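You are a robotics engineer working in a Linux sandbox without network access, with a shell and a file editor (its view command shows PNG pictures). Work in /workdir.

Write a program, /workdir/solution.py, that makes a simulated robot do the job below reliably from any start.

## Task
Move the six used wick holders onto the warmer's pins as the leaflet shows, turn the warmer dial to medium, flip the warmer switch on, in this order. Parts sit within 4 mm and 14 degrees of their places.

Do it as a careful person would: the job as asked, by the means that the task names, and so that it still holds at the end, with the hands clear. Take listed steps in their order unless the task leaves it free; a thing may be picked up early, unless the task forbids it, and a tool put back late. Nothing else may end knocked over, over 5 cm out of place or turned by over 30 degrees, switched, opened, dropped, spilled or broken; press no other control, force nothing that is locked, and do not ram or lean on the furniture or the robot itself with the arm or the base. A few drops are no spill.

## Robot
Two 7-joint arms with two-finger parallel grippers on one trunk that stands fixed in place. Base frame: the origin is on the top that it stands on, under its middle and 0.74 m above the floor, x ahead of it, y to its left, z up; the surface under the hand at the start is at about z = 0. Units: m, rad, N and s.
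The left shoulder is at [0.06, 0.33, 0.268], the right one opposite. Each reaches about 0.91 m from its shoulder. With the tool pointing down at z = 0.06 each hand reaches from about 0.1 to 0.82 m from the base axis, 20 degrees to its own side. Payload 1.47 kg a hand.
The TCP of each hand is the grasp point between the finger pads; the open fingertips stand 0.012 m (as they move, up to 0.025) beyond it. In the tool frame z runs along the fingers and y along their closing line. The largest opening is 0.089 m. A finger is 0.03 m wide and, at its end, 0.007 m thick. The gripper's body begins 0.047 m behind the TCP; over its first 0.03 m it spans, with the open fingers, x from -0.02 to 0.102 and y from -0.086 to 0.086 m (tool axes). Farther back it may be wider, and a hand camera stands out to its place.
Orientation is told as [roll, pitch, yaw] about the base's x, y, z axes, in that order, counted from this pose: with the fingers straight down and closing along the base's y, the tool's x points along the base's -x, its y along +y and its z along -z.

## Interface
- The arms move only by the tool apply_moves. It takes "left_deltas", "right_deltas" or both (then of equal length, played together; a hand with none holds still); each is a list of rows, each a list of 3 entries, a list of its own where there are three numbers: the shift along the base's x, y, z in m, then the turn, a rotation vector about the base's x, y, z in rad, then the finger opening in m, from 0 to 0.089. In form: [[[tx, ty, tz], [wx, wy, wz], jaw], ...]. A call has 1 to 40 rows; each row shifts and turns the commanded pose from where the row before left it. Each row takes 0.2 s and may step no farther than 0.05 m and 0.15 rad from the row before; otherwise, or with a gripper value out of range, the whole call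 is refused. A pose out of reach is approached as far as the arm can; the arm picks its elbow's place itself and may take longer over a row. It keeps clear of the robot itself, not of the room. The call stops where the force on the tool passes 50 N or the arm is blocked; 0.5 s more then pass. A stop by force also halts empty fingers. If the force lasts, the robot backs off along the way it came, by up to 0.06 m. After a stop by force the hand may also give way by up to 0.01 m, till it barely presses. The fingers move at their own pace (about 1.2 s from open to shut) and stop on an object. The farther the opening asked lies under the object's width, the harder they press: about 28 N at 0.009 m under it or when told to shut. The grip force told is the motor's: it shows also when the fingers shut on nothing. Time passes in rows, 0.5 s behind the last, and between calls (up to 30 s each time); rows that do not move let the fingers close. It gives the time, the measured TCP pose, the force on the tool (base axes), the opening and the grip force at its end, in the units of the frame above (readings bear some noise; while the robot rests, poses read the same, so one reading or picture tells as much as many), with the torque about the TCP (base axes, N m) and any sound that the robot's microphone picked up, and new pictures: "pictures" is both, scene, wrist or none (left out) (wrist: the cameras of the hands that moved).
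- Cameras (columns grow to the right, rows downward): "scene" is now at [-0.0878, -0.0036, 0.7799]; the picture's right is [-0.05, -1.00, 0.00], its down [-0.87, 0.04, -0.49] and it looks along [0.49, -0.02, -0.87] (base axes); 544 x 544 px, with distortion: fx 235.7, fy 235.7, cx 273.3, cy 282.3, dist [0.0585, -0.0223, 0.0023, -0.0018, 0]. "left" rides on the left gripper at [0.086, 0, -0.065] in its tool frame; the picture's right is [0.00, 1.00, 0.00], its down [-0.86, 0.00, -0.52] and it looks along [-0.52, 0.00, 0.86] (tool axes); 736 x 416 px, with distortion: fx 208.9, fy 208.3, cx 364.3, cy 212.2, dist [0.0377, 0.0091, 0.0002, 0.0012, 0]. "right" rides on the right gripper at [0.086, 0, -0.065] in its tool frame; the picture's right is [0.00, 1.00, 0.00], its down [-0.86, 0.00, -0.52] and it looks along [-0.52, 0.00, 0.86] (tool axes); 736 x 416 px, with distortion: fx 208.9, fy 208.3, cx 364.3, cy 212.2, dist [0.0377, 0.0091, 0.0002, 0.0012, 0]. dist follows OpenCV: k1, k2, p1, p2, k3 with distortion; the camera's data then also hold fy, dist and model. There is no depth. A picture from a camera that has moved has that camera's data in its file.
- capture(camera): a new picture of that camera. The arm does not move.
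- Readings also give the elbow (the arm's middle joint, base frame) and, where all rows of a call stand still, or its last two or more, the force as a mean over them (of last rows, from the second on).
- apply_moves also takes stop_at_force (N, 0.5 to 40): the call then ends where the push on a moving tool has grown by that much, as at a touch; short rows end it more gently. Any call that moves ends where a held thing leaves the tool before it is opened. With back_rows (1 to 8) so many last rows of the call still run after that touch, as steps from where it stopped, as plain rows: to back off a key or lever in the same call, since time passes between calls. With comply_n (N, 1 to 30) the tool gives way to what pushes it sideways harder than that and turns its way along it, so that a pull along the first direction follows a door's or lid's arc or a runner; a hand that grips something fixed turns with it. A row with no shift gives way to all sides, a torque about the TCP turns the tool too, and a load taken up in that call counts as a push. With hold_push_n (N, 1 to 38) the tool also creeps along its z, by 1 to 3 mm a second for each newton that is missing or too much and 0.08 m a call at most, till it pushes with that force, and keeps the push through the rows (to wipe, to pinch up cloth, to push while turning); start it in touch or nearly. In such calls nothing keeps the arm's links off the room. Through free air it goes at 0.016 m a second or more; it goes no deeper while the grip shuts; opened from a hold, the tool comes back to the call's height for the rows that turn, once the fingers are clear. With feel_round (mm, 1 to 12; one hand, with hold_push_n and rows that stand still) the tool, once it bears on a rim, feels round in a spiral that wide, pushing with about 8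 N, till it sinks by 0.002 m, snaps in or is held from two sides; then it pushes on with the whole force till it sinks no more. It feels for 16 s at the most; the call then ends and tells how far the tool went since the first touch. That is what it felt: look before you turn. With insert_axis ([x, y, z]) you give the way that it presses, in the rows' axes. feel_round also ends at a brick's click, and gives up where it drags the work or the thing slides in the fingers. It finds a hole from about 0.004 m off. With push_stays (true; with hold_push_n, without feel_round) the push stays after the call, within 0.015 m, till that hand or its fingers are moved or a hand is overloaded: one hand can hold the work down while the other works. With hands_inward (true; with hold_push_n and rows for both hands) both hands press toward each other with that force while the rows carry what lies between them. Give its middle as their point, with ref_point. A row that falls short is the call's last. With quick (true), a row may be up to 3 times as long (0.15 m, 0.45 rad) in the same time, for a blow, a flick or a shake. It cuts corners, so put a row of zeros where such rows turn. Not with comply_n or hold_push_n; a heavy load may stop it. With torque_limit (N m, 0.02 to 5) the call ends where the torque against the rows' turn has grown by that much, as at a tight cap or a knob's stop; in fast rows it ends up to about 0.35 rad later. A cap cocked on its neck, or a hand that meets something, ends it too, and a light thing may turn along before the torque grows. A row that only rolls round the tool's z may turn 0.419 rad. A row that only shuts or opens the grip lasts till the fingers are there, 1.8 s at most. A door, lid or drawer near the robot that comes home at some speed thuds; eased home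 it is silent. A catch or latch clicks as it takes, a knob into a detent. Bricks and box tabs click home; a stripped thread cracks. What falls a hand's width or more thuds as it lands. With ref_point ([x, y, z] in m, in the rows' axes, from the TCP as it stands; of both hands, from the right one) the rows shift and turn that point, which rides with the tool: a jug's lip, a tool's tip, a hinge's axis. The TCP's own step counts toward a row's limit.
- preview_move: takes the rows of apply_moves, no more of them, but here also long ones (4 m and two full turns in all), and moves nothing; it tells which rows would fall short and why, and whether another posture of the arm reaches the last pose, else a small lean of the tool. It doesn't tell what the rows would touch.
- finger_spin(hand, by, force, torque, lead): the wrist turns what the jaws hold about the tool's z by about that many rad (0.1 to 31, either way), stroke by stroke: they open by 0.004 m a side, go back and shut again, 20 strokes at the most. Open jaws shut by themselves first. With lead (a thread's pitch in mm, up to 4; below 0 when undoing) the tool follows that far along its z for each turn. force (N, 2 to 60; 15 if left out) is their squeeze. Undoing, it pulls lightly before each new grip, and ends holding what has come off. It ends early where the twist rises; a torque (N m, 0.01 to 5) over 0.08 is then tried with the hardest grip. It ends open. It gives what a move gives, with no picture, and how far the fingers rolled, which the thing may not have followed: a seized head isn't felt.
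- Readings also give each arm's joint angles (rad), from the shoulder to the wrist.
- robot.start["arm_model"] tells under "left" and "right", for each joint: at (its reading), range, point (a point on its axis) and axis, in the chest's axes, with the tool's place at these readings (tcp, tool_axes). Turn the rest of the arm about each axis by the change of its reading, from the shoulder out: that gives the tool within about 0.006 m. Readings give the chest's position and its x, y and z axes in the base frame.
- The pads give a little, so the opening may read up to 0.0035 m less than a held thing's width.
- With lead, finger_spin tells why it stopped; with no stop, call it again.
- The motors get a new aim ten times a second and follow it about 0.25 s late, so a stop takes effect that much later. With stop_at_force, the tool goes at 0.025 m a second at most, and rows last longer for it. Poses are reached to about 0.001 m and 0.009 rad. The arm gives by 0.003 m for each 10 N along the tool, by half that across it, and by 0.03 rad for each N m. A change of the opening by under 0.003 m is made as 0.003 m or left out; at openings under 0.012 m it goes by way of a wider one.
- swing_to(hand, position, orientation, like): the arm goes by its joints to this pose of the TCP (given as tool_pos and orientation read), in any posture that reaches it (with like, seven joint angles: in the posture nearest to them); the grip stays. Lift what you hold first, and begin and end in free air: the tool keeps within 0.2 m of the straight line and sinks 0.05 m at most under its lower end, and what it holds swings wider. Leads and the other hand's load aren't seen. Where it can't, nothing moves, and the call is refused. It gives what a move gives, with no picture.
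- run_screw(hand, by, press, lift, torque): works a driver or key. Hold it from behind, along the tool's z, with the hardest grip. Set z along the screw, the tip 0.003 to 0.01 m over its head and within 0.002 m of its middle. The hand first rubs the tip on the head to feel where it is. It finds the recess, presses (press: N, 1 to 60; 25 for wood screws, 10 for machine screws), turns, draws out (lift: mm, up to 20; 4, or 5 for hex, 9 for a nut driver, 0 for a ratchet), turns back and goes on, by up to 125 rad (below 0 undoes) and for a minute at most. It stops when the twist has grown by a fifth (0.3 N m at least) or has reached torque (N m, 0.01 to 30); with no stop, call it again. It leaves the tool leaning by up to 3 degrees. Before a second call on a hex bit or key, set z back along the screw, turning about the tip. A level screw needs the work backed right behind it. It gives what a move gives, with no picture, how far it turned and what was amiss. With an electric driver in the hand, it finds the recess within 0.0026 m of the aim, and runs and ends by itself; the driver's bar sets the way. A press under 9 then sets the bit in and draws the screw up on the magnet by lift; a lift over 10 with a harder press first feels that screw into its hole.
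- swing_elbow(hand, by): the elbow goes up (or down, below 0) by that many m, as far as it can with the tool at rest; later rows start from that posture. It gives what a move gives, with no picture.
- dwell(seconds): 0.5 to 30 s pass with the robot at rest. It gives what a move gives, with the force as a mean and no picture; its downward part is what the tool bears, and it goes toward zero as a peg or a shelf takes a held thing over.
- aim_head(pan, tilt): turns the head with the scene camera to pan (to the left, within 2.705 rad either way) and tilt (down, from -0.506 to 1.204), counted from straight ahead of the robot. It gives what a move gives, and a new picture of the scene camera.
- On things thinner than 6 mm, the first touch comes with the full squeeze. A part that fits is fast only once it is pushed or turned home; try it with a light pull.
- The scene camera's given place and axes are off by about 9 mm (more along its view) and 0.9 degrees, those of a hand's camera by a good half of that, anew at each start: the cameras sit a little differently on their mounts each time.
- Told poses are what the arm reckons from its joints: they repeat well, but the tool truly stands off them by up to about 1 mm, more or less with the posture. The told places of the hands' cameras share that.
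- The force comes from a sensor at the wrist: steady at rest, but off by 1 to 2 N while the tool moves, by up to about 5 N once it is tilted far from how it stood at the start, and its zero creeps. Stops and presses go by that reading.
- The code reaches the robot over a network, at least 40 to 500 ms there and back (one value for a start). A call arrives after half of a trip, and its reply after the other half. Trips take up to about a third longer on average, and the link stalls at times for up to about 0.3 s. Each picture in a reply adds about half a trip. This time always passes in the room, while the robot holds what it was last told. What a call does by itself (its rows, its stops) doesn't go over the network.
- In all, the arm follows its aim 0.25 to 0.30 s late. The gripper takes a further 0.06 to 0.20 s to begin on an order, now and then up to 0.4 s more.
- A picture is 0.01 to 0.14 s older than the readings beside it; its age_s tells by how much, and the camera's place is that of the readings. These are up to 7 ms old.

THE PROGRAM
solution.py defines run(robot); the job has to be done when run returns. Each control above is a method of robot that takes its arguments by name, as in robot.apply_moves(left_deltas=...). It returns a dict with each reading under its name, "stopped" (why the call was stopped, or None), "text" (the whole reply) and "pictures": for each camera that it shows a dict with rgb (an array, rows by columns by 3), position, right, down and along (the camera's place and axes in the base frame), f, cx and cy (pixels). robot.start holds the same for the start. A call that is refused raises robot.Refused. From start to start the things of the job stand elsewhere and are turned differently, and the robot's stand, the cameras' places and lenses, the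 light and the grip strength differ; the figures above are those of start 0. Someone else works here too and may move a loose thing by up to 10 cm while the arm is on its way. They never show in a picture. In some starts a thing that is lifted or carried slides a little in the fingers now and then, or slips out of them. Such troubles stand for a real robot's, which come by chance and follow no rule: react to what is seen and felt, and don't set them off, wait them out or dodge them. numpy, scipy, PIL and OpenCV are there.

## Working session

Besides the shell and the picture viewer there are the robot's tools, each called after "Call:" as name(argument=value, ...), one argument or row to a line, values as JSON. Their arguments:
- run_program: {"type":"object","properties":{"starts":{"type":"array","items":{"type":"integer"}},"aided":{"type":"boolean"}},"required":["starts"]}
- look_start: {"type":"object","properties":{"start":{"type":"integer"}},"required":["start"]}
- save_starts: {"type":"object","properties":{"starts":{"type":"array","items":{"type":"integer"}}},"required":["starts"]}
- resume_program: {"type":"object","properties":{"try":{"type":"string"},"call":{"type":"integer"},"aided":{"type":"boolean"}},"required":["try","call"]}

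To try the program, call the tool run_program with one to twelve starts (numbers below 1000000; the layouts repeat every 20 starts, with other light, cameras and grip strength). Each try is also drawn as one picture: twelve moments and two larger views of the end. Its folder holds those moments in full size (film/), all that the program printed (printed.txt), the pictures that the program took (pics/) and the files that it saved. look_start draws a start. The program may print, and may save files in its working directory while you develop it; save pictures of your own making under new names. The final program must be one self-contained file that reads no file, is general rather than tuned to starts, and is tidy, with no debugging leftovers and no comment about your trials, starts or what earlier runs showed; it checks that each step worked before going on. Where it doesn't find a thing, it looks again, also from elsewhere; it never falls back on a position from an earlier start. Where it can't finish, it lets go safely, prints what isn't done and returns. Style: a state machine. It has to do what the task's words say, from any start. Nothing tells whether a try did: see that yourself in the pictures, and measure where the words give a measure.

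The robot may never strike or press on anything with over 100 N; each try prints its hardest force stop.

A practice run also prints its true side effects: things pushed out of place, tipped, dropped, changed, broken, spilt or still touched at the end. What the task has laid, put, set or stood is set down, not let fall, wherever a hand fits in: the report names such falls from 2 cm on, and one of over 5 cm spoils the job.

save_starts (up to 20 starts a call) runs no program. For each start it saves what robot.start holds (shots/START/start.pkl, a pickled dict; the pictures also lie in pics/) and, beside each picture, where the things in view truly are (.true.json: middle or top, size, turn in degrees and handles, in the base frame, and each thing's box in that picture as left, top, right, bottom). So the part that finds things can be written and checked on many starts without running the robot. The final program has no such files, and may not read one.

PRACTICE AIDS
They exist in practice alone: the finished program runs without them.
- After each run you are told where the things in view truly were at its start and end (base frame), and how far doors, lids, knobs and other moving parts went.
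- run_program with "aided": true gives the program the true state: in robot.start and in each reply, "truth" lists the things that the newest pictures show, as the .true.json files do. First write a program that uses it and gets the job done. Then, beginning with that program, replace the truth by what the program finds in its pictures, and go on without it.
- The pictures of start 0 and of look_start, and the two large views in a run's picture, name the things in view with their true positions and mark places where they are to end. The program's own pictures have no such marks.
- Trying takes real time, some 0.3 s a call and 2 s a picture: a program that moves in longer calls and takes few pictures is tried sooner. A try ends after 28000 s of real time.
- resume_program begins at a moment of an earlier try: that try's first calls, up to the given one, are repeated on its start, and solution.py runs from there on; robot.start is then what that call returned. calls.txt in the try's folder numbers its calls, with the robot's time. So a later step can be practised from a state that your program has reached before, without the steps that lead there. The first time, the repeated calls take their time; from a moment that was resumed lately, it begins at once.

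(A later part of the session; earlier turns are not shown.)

View /workdir/pics/m_scene.png

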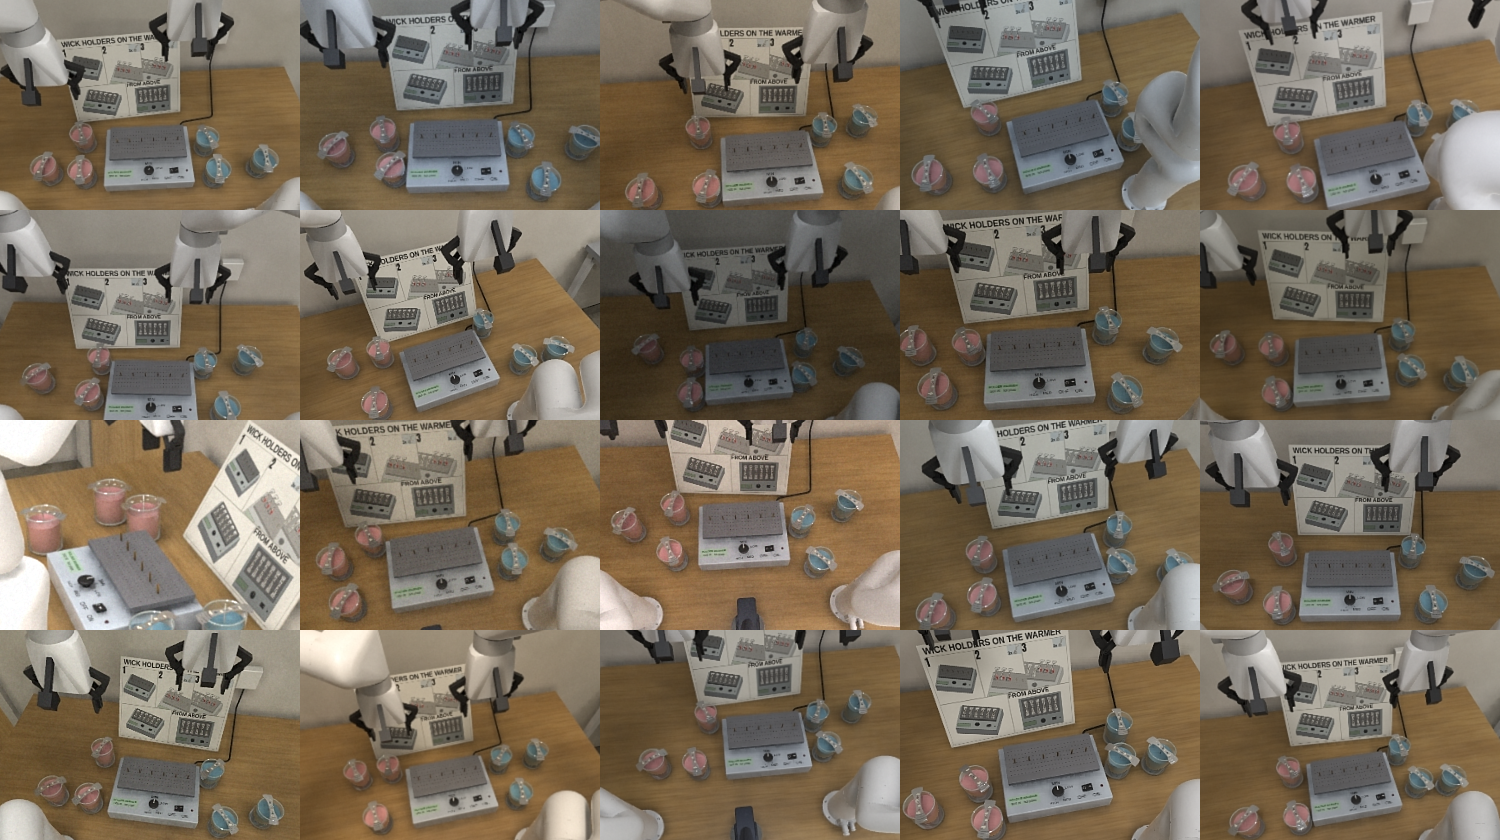

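```bash
cd /workdir; python3 -c "
import json,pickle,numpy as np
np.set_printoptions(precision=3,suppress=True,linewidth=200)
for s in range(20):
    d=pickle.load(open(f'shots/{s}/start.pkl','rb'))
    print('==',s,d['left_orientation'],d['right_orientation'],d['chest position'], d['left_elbow'],d['right_elbow'])
    for c,p in d['pictures'].items():
        print('   ',c,p['rgb'].shape,p['position'],p['along'],p['f'],p.get('fy'),p['cx'],p['cy'],p.get('dist'),p.get('model'), p['rgb'].mean((0,1)))
"

```

```text
== 0 [0.0, 0.0, 0.0] [0.0, 0.0, 0.0] [-0.0001, 0.0002, 0.2678] [0.0111, 0.4859, 0.517] [0.0528, -0.3531, 0.5651]
    scene (544, 544, 3) [-0.088 -0.004  0.78 ] [ 0.492 -0.025 -0.871] 235.7 235.7 273.3 282.3 [ 0.059 -0.022  0.002 -0.002  0.   ] radial [150.422 142.448 128.098]
    right (416, 736, 3) [ 0.292 -0.099  0.48 ] [ 0.517  0.001 -0.856] 208.9 208.3 364.3 212.2 [0.038 0.009 0.    0.001 0.   ] radial [125.979 114.878  97.432]
    left (416, 736, 3) [0.241 0.216 0.421] [ 0.517  0.001 -0.856] 208.9 208.3 364.3 212.2 [0.038 0.009 0.    0.001 0.   ] radial [134.828 117.333  93.55 ]
== 1 [0.0, 0.0, 0.002] [0.0, 0.0, 0.0] [0.0, 0.0001, 0.2681] [-0.002, 0.4221, 0.544] [0.056, -0.337, 0.5661]
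    scene (544, 544, 3) [-0.088 -0.001  0.779] [ 0.487 -0.006 -0.873] 273.8 273.8 273.3 282.3 [ 0.059 -0.022  0.002 -0.002  0.   ] radial [134.485 133.102 127.702]
    right (416, 736, 3) [ 0.297 -0.077  0.466] [ 0.517  0.001 -0.856] 208.9 208.3 364.3 212.2 [0.038 0.009 0.    0.001 0.   ] radial [130.724 121.181 107.892]
    left (416, 736, 3) [0.256 0.194 0.465] [ 0.517  0.    -0.856] 208.9 208.3 364.3 212.2 [0.038 0.009 0.    0.001 0.   ] radial [144.801 127.512 109.868]
== 2 [0.002, 0.002, -0.002] [0.0, 0.0, 0.0] [0.0001, -0.0002, 0.2681] [0.0578, 0.327, 0.566] [0.0229, -0.4558, 0.535]
    scene (544, 544, 3) [-0.086 -0.007  0.782] [ 0.515 -0.049 -0.856] 259.2 259.2 273.3 282.3 [ 0.059 -0.022  0.002 -0.002  0.   ] radial [143.554 129.776 111.047]
    right (416, 736, 3) [ 0.256 -0.192  0.45 ] [ 0.517  0.001 -0.856] 208.9 208.3 364.3 212.2 [0.038 0.009 0.    0.001 0.   ] radial [172.925 140.365 104.876]
    left (416, 736, 3) [0.301 0.056 0.395] [ 0.515  0.002 -0.857] 208.9 208.3 364.3 212.2 [0.038 0.009 0.    0.001 0.   ] radial [139.857 124.062 102.814]
== 3 [0.0, 0.002, -0.001] [0.0, 0.0, 0.0] [0.0001, -0.0001, 0.268] [0.1289, 0.286, 0.5541] [0.0541, -0.312, 0.5649]
    scene (544, 544, 3) [-0.095 -0.02   0.776] [ 0.426 -0.132 -0.895] 273.7 273.7 273.3 282.3 [ 0.059 -0.022  0.002 -0.002  0.   ] radial [129.264 127.607 119.84 ]
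    right (416, 736, 3) [ 0.021 -0.727  0.457] [ 0.517 -0.001 -0.856] 208.9 208.3 364.3 212.2 [0.038 0.009 0.    0.001 0.   ] radial [134.751 127.944 119.944]
    left (416, 736, 3) [0.376 0.03  0.443] [ 0.516 -0.002 -0.857] 208.9 208.3 364.3 212.2 [0.038 0.009 0.    0.001 0.   ] radial [157.046 147.844 132.117]
== 4 [0.0, 0.0, 0.0] [0.005, 0.0, 0.0] [-0.0001, -0.0001, 0.268] [0.1439, 0.2671, 0.5469] [0.003, -0.203, 0.5309]
    scene (544, 544, 3) [-0.089 -0.018  0.78 ] [ 0.484 -0.12  -0.867] 271.2 271.2 273.3 282.3 [ 0.059 -0.022  0.002 -0.002  0.   ] radial [155.276 146.683 136.21 ]
    right (416, 736, 3) [ 0.253 -0.414  0.491] [ 0.516  0.004 -0.857] 208.9 208.3 364.3 212.2 [0.038 0.009 0.    0.001 0.   ] radial [173.791 157.145 139.903]
    left (416, 736, 3) [ 0.376 -0.007  0.434] [ 0.516  0.001 -0.856] 208.9 208.3 364.3 212.2 [0.038 0.009 0.    0.001 0.   ] radial [144.644 131.871 117.114]
== 5 [0.0, -0.002, -0.002] [-0.002, 0.002, -0.002] [0.0001, -0.0001, 0.268] [0.033, 0.4791, 0.524] [0.046, -0.3528, 0.5651]
    scene (544, 544, 3) [-0.085  0.001  0.783] [ 0.528  0.009 -0.849] 232.5 232.5 273.3 282.3 [ 0.059 -0.022  0.002 -0.002  0.   ] radial [146.878 137.823 124.303]
    right (416, 736, 3) [ 0.293 -0.094  0.43 ] [ 0.515 -0.003 -0.857] 208.9 208.3 364.3 212.2 [0.038 0.009 0.    0.001 0.   ] radial [133.563 119.442 100.874]
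    left (416, 736, 3) [0.293 0.264 0.454] [ 0.518 -0.    -0.855] 208.9 208.3 364.3 212.2 [0.038 0.009 0.    0.001 0.   ] radial [125.673 113.599  96.812]
== 6 [0.0, 0.0, 0.0] [0.0, 0.004, 0.0] [-0.0, 0.0001, 0.2679] [0.111, 0.295, 0.5591] [0.0131, -0.477, 0.523]
    scene (544, 544, 3) [-0.09  -0.025  0.782] [ 0.485 -0.173 -0.857] 238.6 238.5 273.3 282.3 [ 0.059 -0.022  0.002 -0.002  0.   ] radial [157.5   147.734 132.55 ]
    right (416, 736, 3) [ 0.231 -0.229  0.491] [ 0.515  0.001 -0.857] 208.9 208.3 364.3 212.2 [0.038 0.009 0.    0.001 0.   ] radial [152.779 136.608 113.215]
    left (416, 736, 3) [0.373 0.053 0.408] [ 0.517  0.    -0.856] 208.9 208.3 364.3 212.2 [0.038 0.009 0.    0.001 0.   ] radial [131.083 118.783  99.468]
== 7 [0.0, 0.002, 0.0] [0.0, 0.002, 0.0] [-0.0, 0.0001, 0.2681] [0.0209, 0.3691, 0.5611] [0.0271, -0.4458, 0.5398]
    scene (544, 544, 3) [-0.088 -0.007  0.78 ] [ 0.493 -0.049 -0.869] 231.6 231.6 273.3 282.3 [ 0.059 -0.022  0.002 -0.002  0.   ] radial [83.776 81.149 75.29 ]
    right (416, 736, 3) [ 0.258 -0.188  0.467] [ 0.516 -0.002 -0.857] 208.9 208.3 364.3 212.2 [0.038 0.009 0.    0.001 0.   ] radial [141.968 134.305 117.917]
    left (416, 736, 3) [0.284 0.126 0.409] [ 0.516 -0.001 -0.857] 208.9 208.3 364.3 212.2 [0.038 0.009 0.    0.001 0.   ] radial [145.446 130.934 110.003]
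== 8 [-0.002, 0.0, 0.0] [0.002, -0.002, 0.0] [-0.0002, -0.0, 0.2681] [0.0931, 0.4799, 0.5232] [0.0451, -0.3791, 0.5609]
    scene (544, 544, 3) [-0.087 -0.004  0.781] [ 0.501 -0.025 -0.865] 285.9 285.9 273.3 282.3 [ 0.059 -0.022  0.002 -0.002  0.   ] radial [123.32  114.031  99.264]
    right (416, 736, 3) [ 0.289 -0.113  0.417] [ 0.52   0.002 -0.854] 208.9 208.3 364.3 212.2 [0.038 0.009 0.    0.001 0.   ] radial [155.049 136.576 113.128]
    left (416, 736, 3) [0.328 0.207 0.398] [ 0.519 -0.001 -0.855] 208.9 208.3 364.3 212.2 [0.038 0.009 0.    0.001 0.   ] radial [141.342 129.423 107.911]
== 9 [0.0, -0.003, 0.0] [0.0, 0.0, 0.0] [-0.0001, -0.0001, 0.2678] [0.0488, 0.4941, 0.5161] [0.053, -0.344, 0.5651]
    scene (544, 544, 3) [-0.091 -0.006  0.776] [ 0.449 -0.036 -0.893] 248.0 248.0 273.3 282.3 [ 0.059 -0.022  0.002 -0.002  0.   ] radial [117.039 109.523  94.845]
    right (416, 736, 3) [ 0.296 -0.087  0.463] [ 0.517 -0.    -0.856] 208.9 208.3 364.3 212.2 [0.038 0.009 0.    0.001 0.   ] radial [151.7   132.675 107.813]
    left (416, 736, 3) [0.305 0.246 0.389] [ 0.518 -0.001 -0.855] 208.9 208.3 364.3 212.2 [0.038 0.009 0.    0.001 0.   ] radial [128.382 113.27   88.788]
== 10 [0.002, 0.002, 0.0] [-0.002, 0.0, 0.0] [-0.0, 0.0001, 0.2679] [0.032, 0.433, 0.546] [0.0401, -0.3939, 0.558]
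    scene (544, 544, 3) [-0.059 -1.21   0.847] [ 0.306  0.8   -0.516] 741.5 741.4 273.3 282.3 [ 0.059 -0.022  0.002 -0.002  0.   ] radial [195.698 178.116 153.951]
    right (416, 736, 3) [ 0.284 -0.126  0.408] [ 0.52  -0.002 -0.854] 208.9 208.3 364.3 212.2 [0.038 0.009 0.    0.001 0.   ] radial [132.771 118.744 100.029]
    left (416, 736, 3) [0.262 0.18  0.484] [ 0.518 -0.001 -0.855] 208.9 208.3 364.3 212.2 [0.038 0.009 0.    0.001 0.   ] radial [138.015 120.588  97.047]
== 11 [0.0, -0.002, 0.0] [0.0, 0.0, -0.002] [-0.0002, 0.0001, 0.2681] [0.0408, 0.429, 0.5479] [0.0258, -0.454, 0.537]
    scene (544, 544, 3) [-0.095 -0.013  0.775] [ 0.417 -0.084 -0.905] 262.3 262.2 273.3 282.3 [ 0.059 -0.022  0.002 -0.002  0.   ] radial [144.868 130.713 110.462]
    right (416, 736, 3) [ 0.257 -0.189  0.451] [ 0.517  0.001 -0.856] 208.9 208.3 364.3 212.2 [0.038 0.009 0.    0.001 0.   ] radial [135.574 133.677 112.21 ]
    left (416, 736, 3) [0.276 0.152 0.413] [ 0.519  0.003 -0.855] 208.9 208.3 364.3 212.2 [0.038 0.009 0.    0.001 0.   ] radial [145.972 131.709 106.769]
== 12 [0.0, 0.002, 0.0] [0.0, 0.0, 0.0] [-0.0, 0.0, 0.2679] [0.015, 0.428, 0.546] [0.051, -0.3449, 0.5648]
    scene (544, 544, 3) [-0.1   -0.003  0.77 ] [ 0.362 -0.019 -0.932] 241.8 241.8 273.3 282.3 [ 0.059 -0.022  0.002 -0.002  0.   ] radial [174.922 156.719 139.295]
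    right (416, 736, 3) [ 0.297 -0.08   0.427] [ 0.517  0.002 -0.856] 208.9 208.3 364.3 212.2 [0.038 0.009 0.    0.001 0.   ] radial [144.512 136.044 120.647]
    left (416, 736, 3) [0.257 0.191 0.49 ] [ 0.516  0.001 -0.856] 208.9 208.3 364.3 212.2 [0.038 0.009 0.    0.001 0.   ] radial [164.246 148.316 124.371]
== 13 [0.002, 0.002, 0.0] [-0.003, 0.0, 0.0] [0.0002, -0.0, 0.2682] [0.0261, 0.3451, 0.5631] [0.0189, -0.533, 0.4821]
    scene (544, 544, 3) [-0.092 -0.015  0.778] [ 0.453 -0.103 -0.885] 271.9 271.9 273.3 282.3 [ 0.059 -0.022  0.002 -0.002  0.   ] radial [144.256 139.475 128.588]
    right (416, 736, 3) [ 0.271 -0.293  0.386] [ 0.518 -0.004 -0.855] 208.9 208.3 364.3 212.2 [0.038 0.009 0.    0.001 0.   ] radial [146.108 138.268 125.654]
    left (416, 736, 3) [0.231 0.042 0.441] [ 0.517  0.    -0.856] 208.9 208.3 364.3 212.2 [0.038 0.009 0.    0.001 0.   ] radial [156.998 142.453 121.876]
== 14 [-0.002, -0.004, -0.002] [0.0, 0.0, 0.0] [0.0001, 0.0001, 0.2679] [0.0251, 0.451, 0.5379] [0.0439, -0.3901, 0.5588]
    scene (544, 544, 3) [-0.086 -0.001  0.782] [ 0.516 -0.004 -0.857] 265.3 265.3 273.3 282.3 [ 0.059 -0.022  0.002 -0.002  0.   ] radial [133.794 126.086 114.538]
    right (416, 736, 3) [ 0.284 -0.128  0.455] [ 0.519  0.    -0.855] 208.9 208.3 364.3 212.2 [0.038 0.009 0.    0.001 0.   ] radial [122.538 117.326 105.692]
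    left (416, 736, 3) [0.26  0.183 0.441] [ 0.522 -0.002 -0.853] 208.9 208.3 364.3 212.2 [0.038 0.009 0.    0.001 0.   ] radial [127.753 119.641 104.374]
== 15 [0.0, 0.0, 0.0] [0.0, 0.002, -0.002] [-0.0001, -0.0001, 0.268] [0.0071, 0.491, 0.5129] [0.0821, -0.3071, 0.564]
    scene (544, 544, 3) [-0.086  0.009  0.781] [ 0.507  0.061 -0.86 ] 237.4 237.4 273.3 282.3 [ 0.059 -0.022  0.002 -0.002  0.   ] radial [157.894 148.269 129.168]
    right (416, 736, 3) [ 0.304 -0.036  0.491] [ 0.516 -0.002 -0.857] 208.9 208.3 364.3 212.2 [0.038 0.009 0.    0.001 0.   ] radial [134.39  120.968  99.08 ]
    left (416, 736, 3) [0.227 0.236 0.472] [ 0.517 -0.002 -0.856] 208.9 208.3 364.3 212.2 [0.038 0.009 0.    0.001 0.   ] radial [160.672 140.764 111.388]
== 16 [0.0, 0.0, 0.0] [0.0, 0.0, 0.0] [-0.0001, -0.0001, 0.2679] [0.0599, 0.324, 0.5661] [0.021, -0.457, 0.5339]
    scene (544, 544, 3) [-0.088 -0.016  0.781] [ 0.497 -0.113 -0.86 ] 231.2 231.1 273.3 282.3 [ 0.059 -0.022  0.002 -0.002  0.   ] radial [154.837 138.715 116.148]
    right (416, 736, 3) [ 0.254 -0.193  0.446] [ 0.516  0.    -0.856] 208.9 208.3 364.3 212.2 [0.038 0.009 0.    0.001 0.   ] radial [151.839 133.88  106.057]
    left (416, 736, 3) [0.303 0.051 0.363] [ 0.517  0.001 -0.856] 208.9 208.3 364.3 212.2 [0.038 0.009 0.    0.001 0.   ] radial [130.608 118.908  95.56 ]
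== 17 [0.002, 0.002, 0.0] [0.0, 0.0, 0.0] [0.0, -0.0001, 0.2682] [0.032, 0.3571, 0.5629] [0.0299, -0.458, 0.535]
    scene (544, 544, 3) [-0.1   -0.005  0.77 ] [ 0.361 -0.032 -0.932] 229.1 229.1 273.3 282.3 [ 0.059 -0.022  0.002 -0.002  0.   ] radial [139.167 132.216 120.707]
    right (416, 736, 3) [ 0.251 -0.201  0.488] [ 0.517 -0.001 -0.856] 208.9 208.3 364.3 212.2 [0.038 0.009 0.    0.001 0.   ] radial [125.11  112.808  99.099]
    left (416, 736, 3) [0.289 0.112 0.442] [ 0.515 -0.001 -0.857] 208.9 208.3 364.3 212.2 [0.038 0.009 0.    0.001 0.   ] radial [134.468 121.47  106.725]
== 18 [0.002, -0.002, 0.002] [0.002, 0.002, 0.0] [-0.0001, 0.0001, 0.2681] [0.1549, 0.3009, 0.549] [0.011, -0.4873, 0.516]
    scene (544, 544, 3) [-0.091 -0.013  0.778] [ 0.464 -0.09  -0.881] 287.6 287.6 273.3 282.3 [ 0.059 -0.022  0.002 -0.002  0.   ] radial [148.939 138.801 123.391]
    right (416, 736, 3) [ 0.225 -0.238  0.491] [ 0.516  0.001 -0.857] 208.9 208.3 364.3 212.2 [0.038 0.009 0.    0.001 0.   ] radial [152.232 138.048 118.325]
    left (416, 736, 3) [0.435 0.089 0.424] [ 0.518  0.002 -0.855] 208.9 208.3 364.3 212.2 [0.038 0.009 0.    0.001 0.   ] radial [160.766 142.621 120.189]
== 19 [-0.002, 0.004, 0.001] [0.0, 0.0, -0.002] [-0.0002, 0.0001, 0.2679] [0.0481, 0.348, 0.5651] [0.0401, -0.512, 0.503]
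    scene (544, 544, 3) [-0.088 -0.014  0.781] [ 0.495 -0.095 -0.864] 241.6 241.6 273.3 282.3 [ 0.059 -0.022  0.002 -0.002  0.   ] radial [151.776 142.977 129.239]
    right (416, 736, 3) [ 0.292 -0.268  0.407] [ 0.518 -0.001 -0.855] 208.9 208.3 364.3 212.2 [0.038 0.009 0.    0.001 0.   ] radial [160.052 149.16  130.281]
    left (416, 736, 3) [0.298 0.088 0.432] [ 0.515  0.001 -0.857] 208.9 208.3 364.3 212.2 [0.038 0.009 0.    0.001 0.   ] radial [152.431 146.617 129.404]
```

View /workdir/shots/10/pics/000_scene.png

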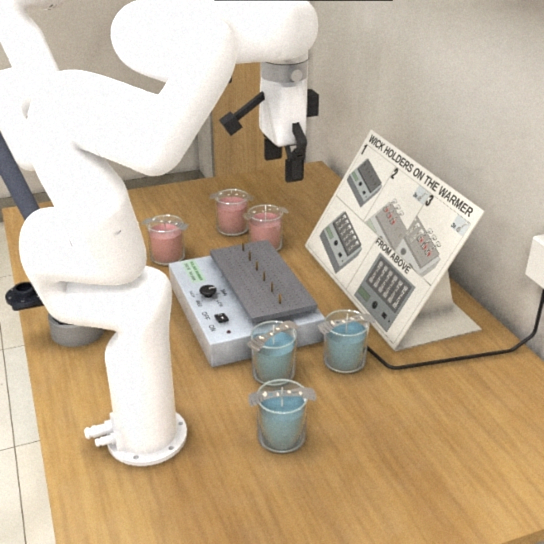

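```bash
mkdir -p /workdir/dev; cd /workdir; cat > dev/base.py <<'EOF'
import numpy as np, pickle, json
from scipy.spatial.transform import Rotation as Rot
R0=np.diag([-1.,1.,-1.])
def rpy(r,p,y): return Rot.from_euler('xyz',[r,p,y])
class Arm:
    def __init__(s,robot,hand):
        s.r=robot; s.h=hand; s.sync(robot.start); s.jaw=robot.start[hand+'_finger_gap']
    def sync(s,rep):
        s.p=np.array(rep[s.h+'_tool_pos'],float); s.R=rpy(*rep[s.h+'_orientation']); s.last=rep
    def rows(s,p,R=None,jaw=None,step=0.04,astep=0.14,n=None):
        R=s.R if R is None else R
        jaw=s.jaw if jaw is None else jaw
        d=np.array(p,float)-s.p; w=(R*s.R.inv()).as_rotvec()
        n=n or max(1,int(np.ceil(max(np.linalg.norm(d)/step,np.linalg.norm(w)/astep))))
        s.p=np.array(p,float); s.R=R; s.jaw=jaw
        return [[list(d/n),list(w/n),float(min(jaw,0.089))]]*n
    def go(s,p,R=None,jaw=None,pictures='none',step=0.04,hold=0,**k):
        rows=s.rows(p,R,jaw,step)+[[[0,0,0],[0,0,0],float(min(s.jaw,0.089))]]*hold
        rep=s.r.apply_moves(**{s.h+'_deltas':rows},pictures=pictures,**k)
        s.last=rep
        print(s.h,'cmd',np.round(s.p,4),'at',rep[s.h+'_tool_pos'],rep[s.h+'_orientation'],'F',rep[s.h+'_wrist_force'],'gap',rep[s.h+'_finger_gap'],'gf',rep[s.h+'_gripper_force'],'stop',rep['stopped'],'t',rep['clock'])
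        if rep['stopped']: s.sync(rep)
        return rep
EOF
cat > dev/e1.py <<'EOF'
def run(robot):
    L=Arm(robot,'left'); Rr=Arm(robot,'right')
    Rr.go([0.33,-0.33,0.33])
    r=L.go([0.46,0.076,0.25],rpy(0,-0.44,0),pictures='wrist',hold=2)
    print(r['text'])
    L.go([0.53,0.076,0.235],rpy(0,-0.44,0),pictures='wrist',hold=2)
    L.go([0.50,0.0,0.13],rpy(0,-0.44,0),pictures='wrist',hold=2)
    L.go([0.50,0.15,0.15],rpy(0,-0.44,0),pictures='wrist',hold=2)
    L.go([0.40,0.0,0.2],rpy(0,0,0),pictures='wrist',hold=2)
    L.go([0.36,0.0,0.13],rpy(0,0,0),pictures='wrist',hold=2)
    L.go([0.28,0.0,0.13],rpy(0,0,0),pictures='wrist',hold=2)
    L.go([0.28,-0.04,0.10],rpy(0,0,0),pictures='wrist',hold=2)
    L.go([0.28,0.0,0.2],rpy(0,0,0))
    L.go([0.275,0.222,0.2],rpy(0,0,0),pictures='wrist',hold=2)
    L.go([0.275,0.222,0.135],rpy(0,0,0),pictures='wrist',hold=2)
    L.go([0.275,0.222,0.135],rpy(0,0,-1.57),pictures='wrist',hold=2)
EOF
cat dev/base.py dev/e1.py > solution.py
```

```text
(no output)
```

Call:
run_program(
  starts=[0],
  aided=true,
)

```text
start 0: the program ran to its end; ended at 27 s after 13 calls; force stops 0; side effects: none; picture: runs/003_start0/film.png
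truly, at the start (base frame, m): used wick holder middle [0.255, 0.222, 0.088], turned 5.0 degrees; used wick holder middle [0.398, 0.233, 0.088], turned 16.0 degrees; used wick holder middle [0.274, 0.342, 0.088], turned -11.0 degrees; used wick holder middle [0.237, -0.226, 0.088], turned -6.0 degrees; used wick holder middle [0.36, -0.211, 0.088], turned 22.0 degrees; used wick holder middle [0.266, -0.387, 0.088], turned -6.0 degrees; warmer dial middle [0.247, 0.0, 0.066], turned to 0.0 degrees (shut 0.0, open 210.0); warmer switch middle [0.247, -0.085, 0.058], turned to -0.0 degrees (shut 0.0, open 24.0); cured candle middle [0.255, 0.222, 0.053], turned -73.0 degrees; cured candle middle [0.398, 0.233, 0.053], turned -81.0 degrees; cured candle middle [0.274, 0.342, 0.053], turned -77.0 degrees; cured candle middle [0.36, -0.211, 0.053], turned -63.0 degrees; leaflet middle [0.617, 0.076, 0.133], turned -85.0 degrees; cured candle middle [0.237, -0.226, 0.053], turned -110.0 degrees
truly, at the end (base frame, m): used wick holder middle [0.255, 0.222, 0.088], turned 5.0 degrees; used wick holder middle [0.398, 0.233, 0.088], turned 16.0 degrees; used wick holder middle [0.274, 0.342, 0.088], turned -11.0 degrees; used wick holder middle [0.237, -0.226, 0.088], turned -6.0 degrees; used wick holder middle [0.36, -0.211, 0.088], turned 22.0 degrees; used wick holder middle [0.266, -0.387, 0.088], turned -6.0 degrees; warmer dial middle [0.247, 0.0, 0.066], turned to 0.0 degrees (shut 0.0, open 210.0); warmer switch middle [0.247, -0.085, 0.058], turned to -0.0 degrees (shut 0.0, open 24.0); cured candle middle [0.255, 0.222, 0.053], turned -73.0 degrees; cured candle middle [0.274, 0.342, 0.053], turned -77.0 degrees; cured candle middle [0.398, 0.233, 0.053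], turned -81.0 degrees; cured candle middle [0.266, -0.387, 0.053], turned -118.0 degrees; cured candle middle [0.36, -0.211, 0.053], turned -63.0 degrees; cured candle middle [0.237, -0.226, 0.053], turned -110.0 degrees; leaflet middle [0.617, 0.076, 0.133], turned -85.0 degrees
truly, parts that move: warmer dial turns from 0 (shut) to 210 (open) degrees: 0 at the start, 0 to 0 on the way, 0 at the end; warmer switch turns from 0 (shut) to 24 (open) degrees: -0 at the start, -0 to -0 on the way, -0 at the end
[0.1, 0.0, 0.5] gap 0.089 gf 0.1 stop None t 2.2
left cmd [0.46  0.076 0.25 ] at [0.4594, 0.0759, 0.2493] [-0.002, -0.438, -0.004] F [0.0, 0.2, -0.1] gap 0.089 gf 0.1 stop None t 4.6
clock: 4.6
left_tool_pos: [0.4594, 0.0759, 0.2493]
left_orientation: [-0.002, -0.438, -0.004]
left_wrist_force: [0.0, 0.2, -0.1]
left_mean force: [0.75, -0.5, -0.02]
left_ft_torque: [-0.01, -0.01, 0.0]
left_finger_gap: 0.089
left_gripper_force: 0.1
left_joint angles: [1.136, -0.25, -0.457, 2.332, -0.562, 0.757, -2.112]
left_elbow: [0.07, 0.364, 0.5641]
right_tool_pos: [0.3295, -0.3297, 0.3296]
right_orientation: [0.0, 0.0, 0.0]
right_wrist_force: [0.1, 0.1, 0.3]
right_mean force: [0.12, 0.07, 0.5]
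right_ft_torque: [-0.01, 0.01, 0.0]
right_finger_gap: 0.089
right_gripper_force: 0.1
right_joint angles: [0.661, -0.817, -0.421, 2.346, -0.302, 1.567, -2.777]
right_elbow: [-0.0701, -0.458, 0.5028]
left joints allow a turn about the tool's z of: [1.047, -5.236]
chest position: [-0.0001, 0.0002, 0.2678]
chest axes: [[1.0, 0.0, 0.0], [0.0, 1.0, 0.0], [0.0, 0.0, 1.0]]
head pan, tilt: [-0.049, 1.056]
left cmd [0.53  0.076 0.235] at [0.5299, 0.0763, 0.2353] [0.002, -0.442, -0.002] F [0.0, 0.1, 0.1] gap 0.089 gf 0.1 stop None t 6.2
left cmd [0.5  0.   0.13] at [0.4999, 0.0004, 0.1301] [0.0, -0.443, -0.002] F [-0.1, 0.3, 0.0] gap 0.089 gf 0.1 stop None t 8.3
left cmd [0.5  0.15 0.15] at [0.5, 0.1502, 0.1502] [0.0, -0.442, -0.002] F [-0.1, 0.2, -0.1] gap 0.089 gf 0.1 stop None t 10.4
left cmd [0.4 0.  0.2] at [0.3998, -0.0003, 0.2003] [0.0, -0.002, -0.003] F [0.1, 0.1, -0.1] gap 0.089 gf 0.1 stop None t 12.7
left cmd [0.36 0.   0.13] at [0.3602, -0.0, 0.1299] [0.002, -0.002, -0.003] F [0.0, 0.0, 0.0] gap 0.089 gf 0.1 stop None t 14.5
left cmd [0.28 0.   0.13] at [0.2801, 0.0001, 0.1303] [0.0, -0.002, 0.0] F [0.1, 0.1, -0.1] gap 0.089 gf 0.0 stop None t 16.1
left cmd [ 0.28 -0.04  0.1 ] at [0.2802, -0.0398, 0.1003] [0.0, -0.002, 0.0] F [0.1, 0.2, 0.0] gap 0.089 gf 0.0 stop None t 17.8
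left cmd [0.28 0.   0.2 ] at [0.28, -0.0003, 0.2004] [-0.004, -0.002, 0.0] F [0.0, 0.2, 0.0] gap 0.089 gf 0.2 stop None t 19.3
left cmd [0.275 0.222 0.2  ] at [0.2749, 0.2215, 0.1999] [0.0, -0.002, 0.0] F [-0.3, -0.2, 0.0] gap 0.089 gf 0.1 stop None t 21.6
left cmd [0.275 0.222 0.135] at [0.2746, 0.2219, 0.1357] [0.0, 0.0, 0.0] F [0.2, 0.0, 0.1] gap 0.089 gf 0.1 stop None t 23.3
left cmd [0.275 0.222 0.135] at [0.2751, 0.2207, 0.1356] [-0.002, -0.003, -1.521] F [0.0, 0.1, -0.2] gap 0.089 gf 0.0 stop None t 26.5
```

```bash
cd /workdir; ls runs/003_start0 runs/003_start0/pics; cat runs/003_start0/calls.txt; cat > dev/mont.py <<'EOF'
import sys
from PIL import Image
# usage: mont.py out cols scale rot files...
out,cols,sc,rot=sys.argv[1],int(sys.argv[2]),float(sys.argv[3]),int(sys.argv[4])
ims=[Image.open(f).convert('RGB') for f in sys.argv[5:]]
ims=[(m.rotate(180) if rot else m) for m in ims]
ims=[m.resize((int(m.width*sc),int(m.height*sc)),Image.LANCZOS) for m in ims]
w=max(m.width for m in ims);h=max(m.height for m in ims)
W=Image.new('RGB',(w*cols,h*((len(ims)+cols-1)//cols)))
for i,m in enumerate(ims): W.paste(m,(w*(i%cols),h*(i//cols)))
W.save(out)
EOF
P=runs/003_start0/pics; F=($(ls $P/*left.png)); echo ${F[@]}; python3 dev/mont.py pics/a.png 1 2 1 ${F[@]:1:2}
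```

```text
runs/003_start0:
calls.txt
film
film.png
pics
printed.txt
solution.py

runs/003_start0/pics:
000_left.json
000_left.png
000_right.json
000_right.png
000_scene.json
000_scene.png
002_left.json
002_left.png
003_left.json
003_left.png
005_left.json
005_left.png
006_left.json
006_left.png
007_left.json
007_left.png
009_left.json
009_left.png
010_left.json
010_left.png
011_left.json
011_left.png
014_left.json
014_left.png
015_left.json
015_left.png
017_left.json
017_left.png
1 2.2 s apply_moves
2 4.6 s apply_moves
3 6.2 s apply_moves
4 8.3 s apply_moves
5 10.4 s apply_moves
6 12.7 s apply_moves
7 14.5 s apply_moves
8 16.1 s apply_moves
9 17.8 s apply_moves
10 19.3 s apply_moves
11 21.6 s apply_moves
12 23.3 s apply_moves
13 26.5 s apply_moves
runs/003_start0/pics/000_left.png runs/003_start0/pics/002_left.png runs/003_start0/pics/003_left.png runs/003_start0/pics/005_left.png runs/003_start0/pics/006_left.png runs/003_start0/pics/007_left.png runs/003_start0/pics/009_left.png runs/003_start0/pics/010_left.png runs/003_start0/pics/011_left.png runs/003_start0/pics/014_left.png runs/003_start0/pics/015_left.png runs/003_start0/pics/017_left.png
```

View /workdir/pics/a.png

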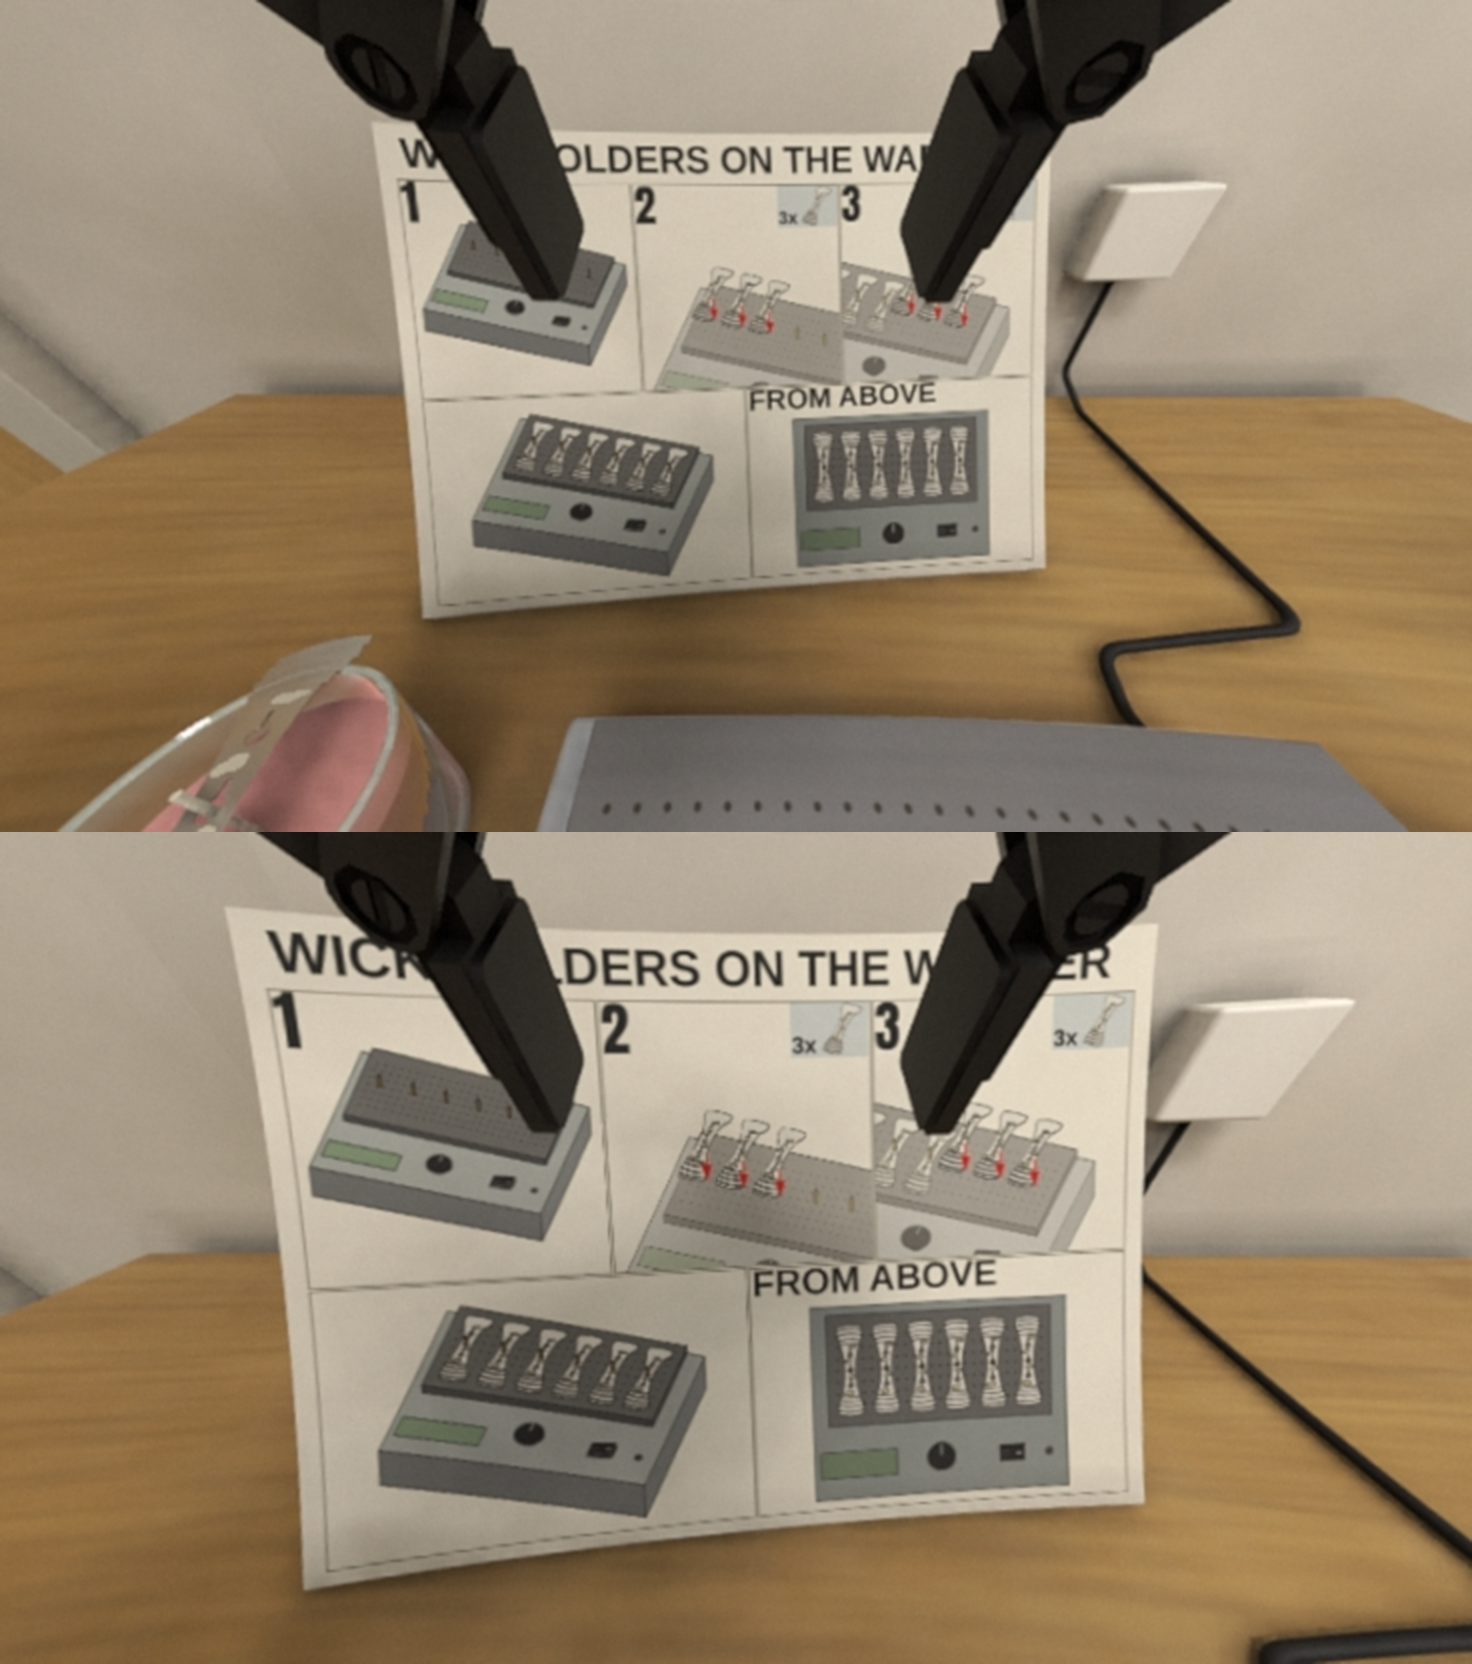

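```bash
cd /workdir; P=runs/003_start0/pics; python3 dev/mont.py pics/a.png 1 1.8 1 $P/009_left.png $P/010_left.png; python3 dev/mont.py pics/b.png 1 1.8 1 $P/015_left.png $P/017_left.png
```

```text
(no output)
```

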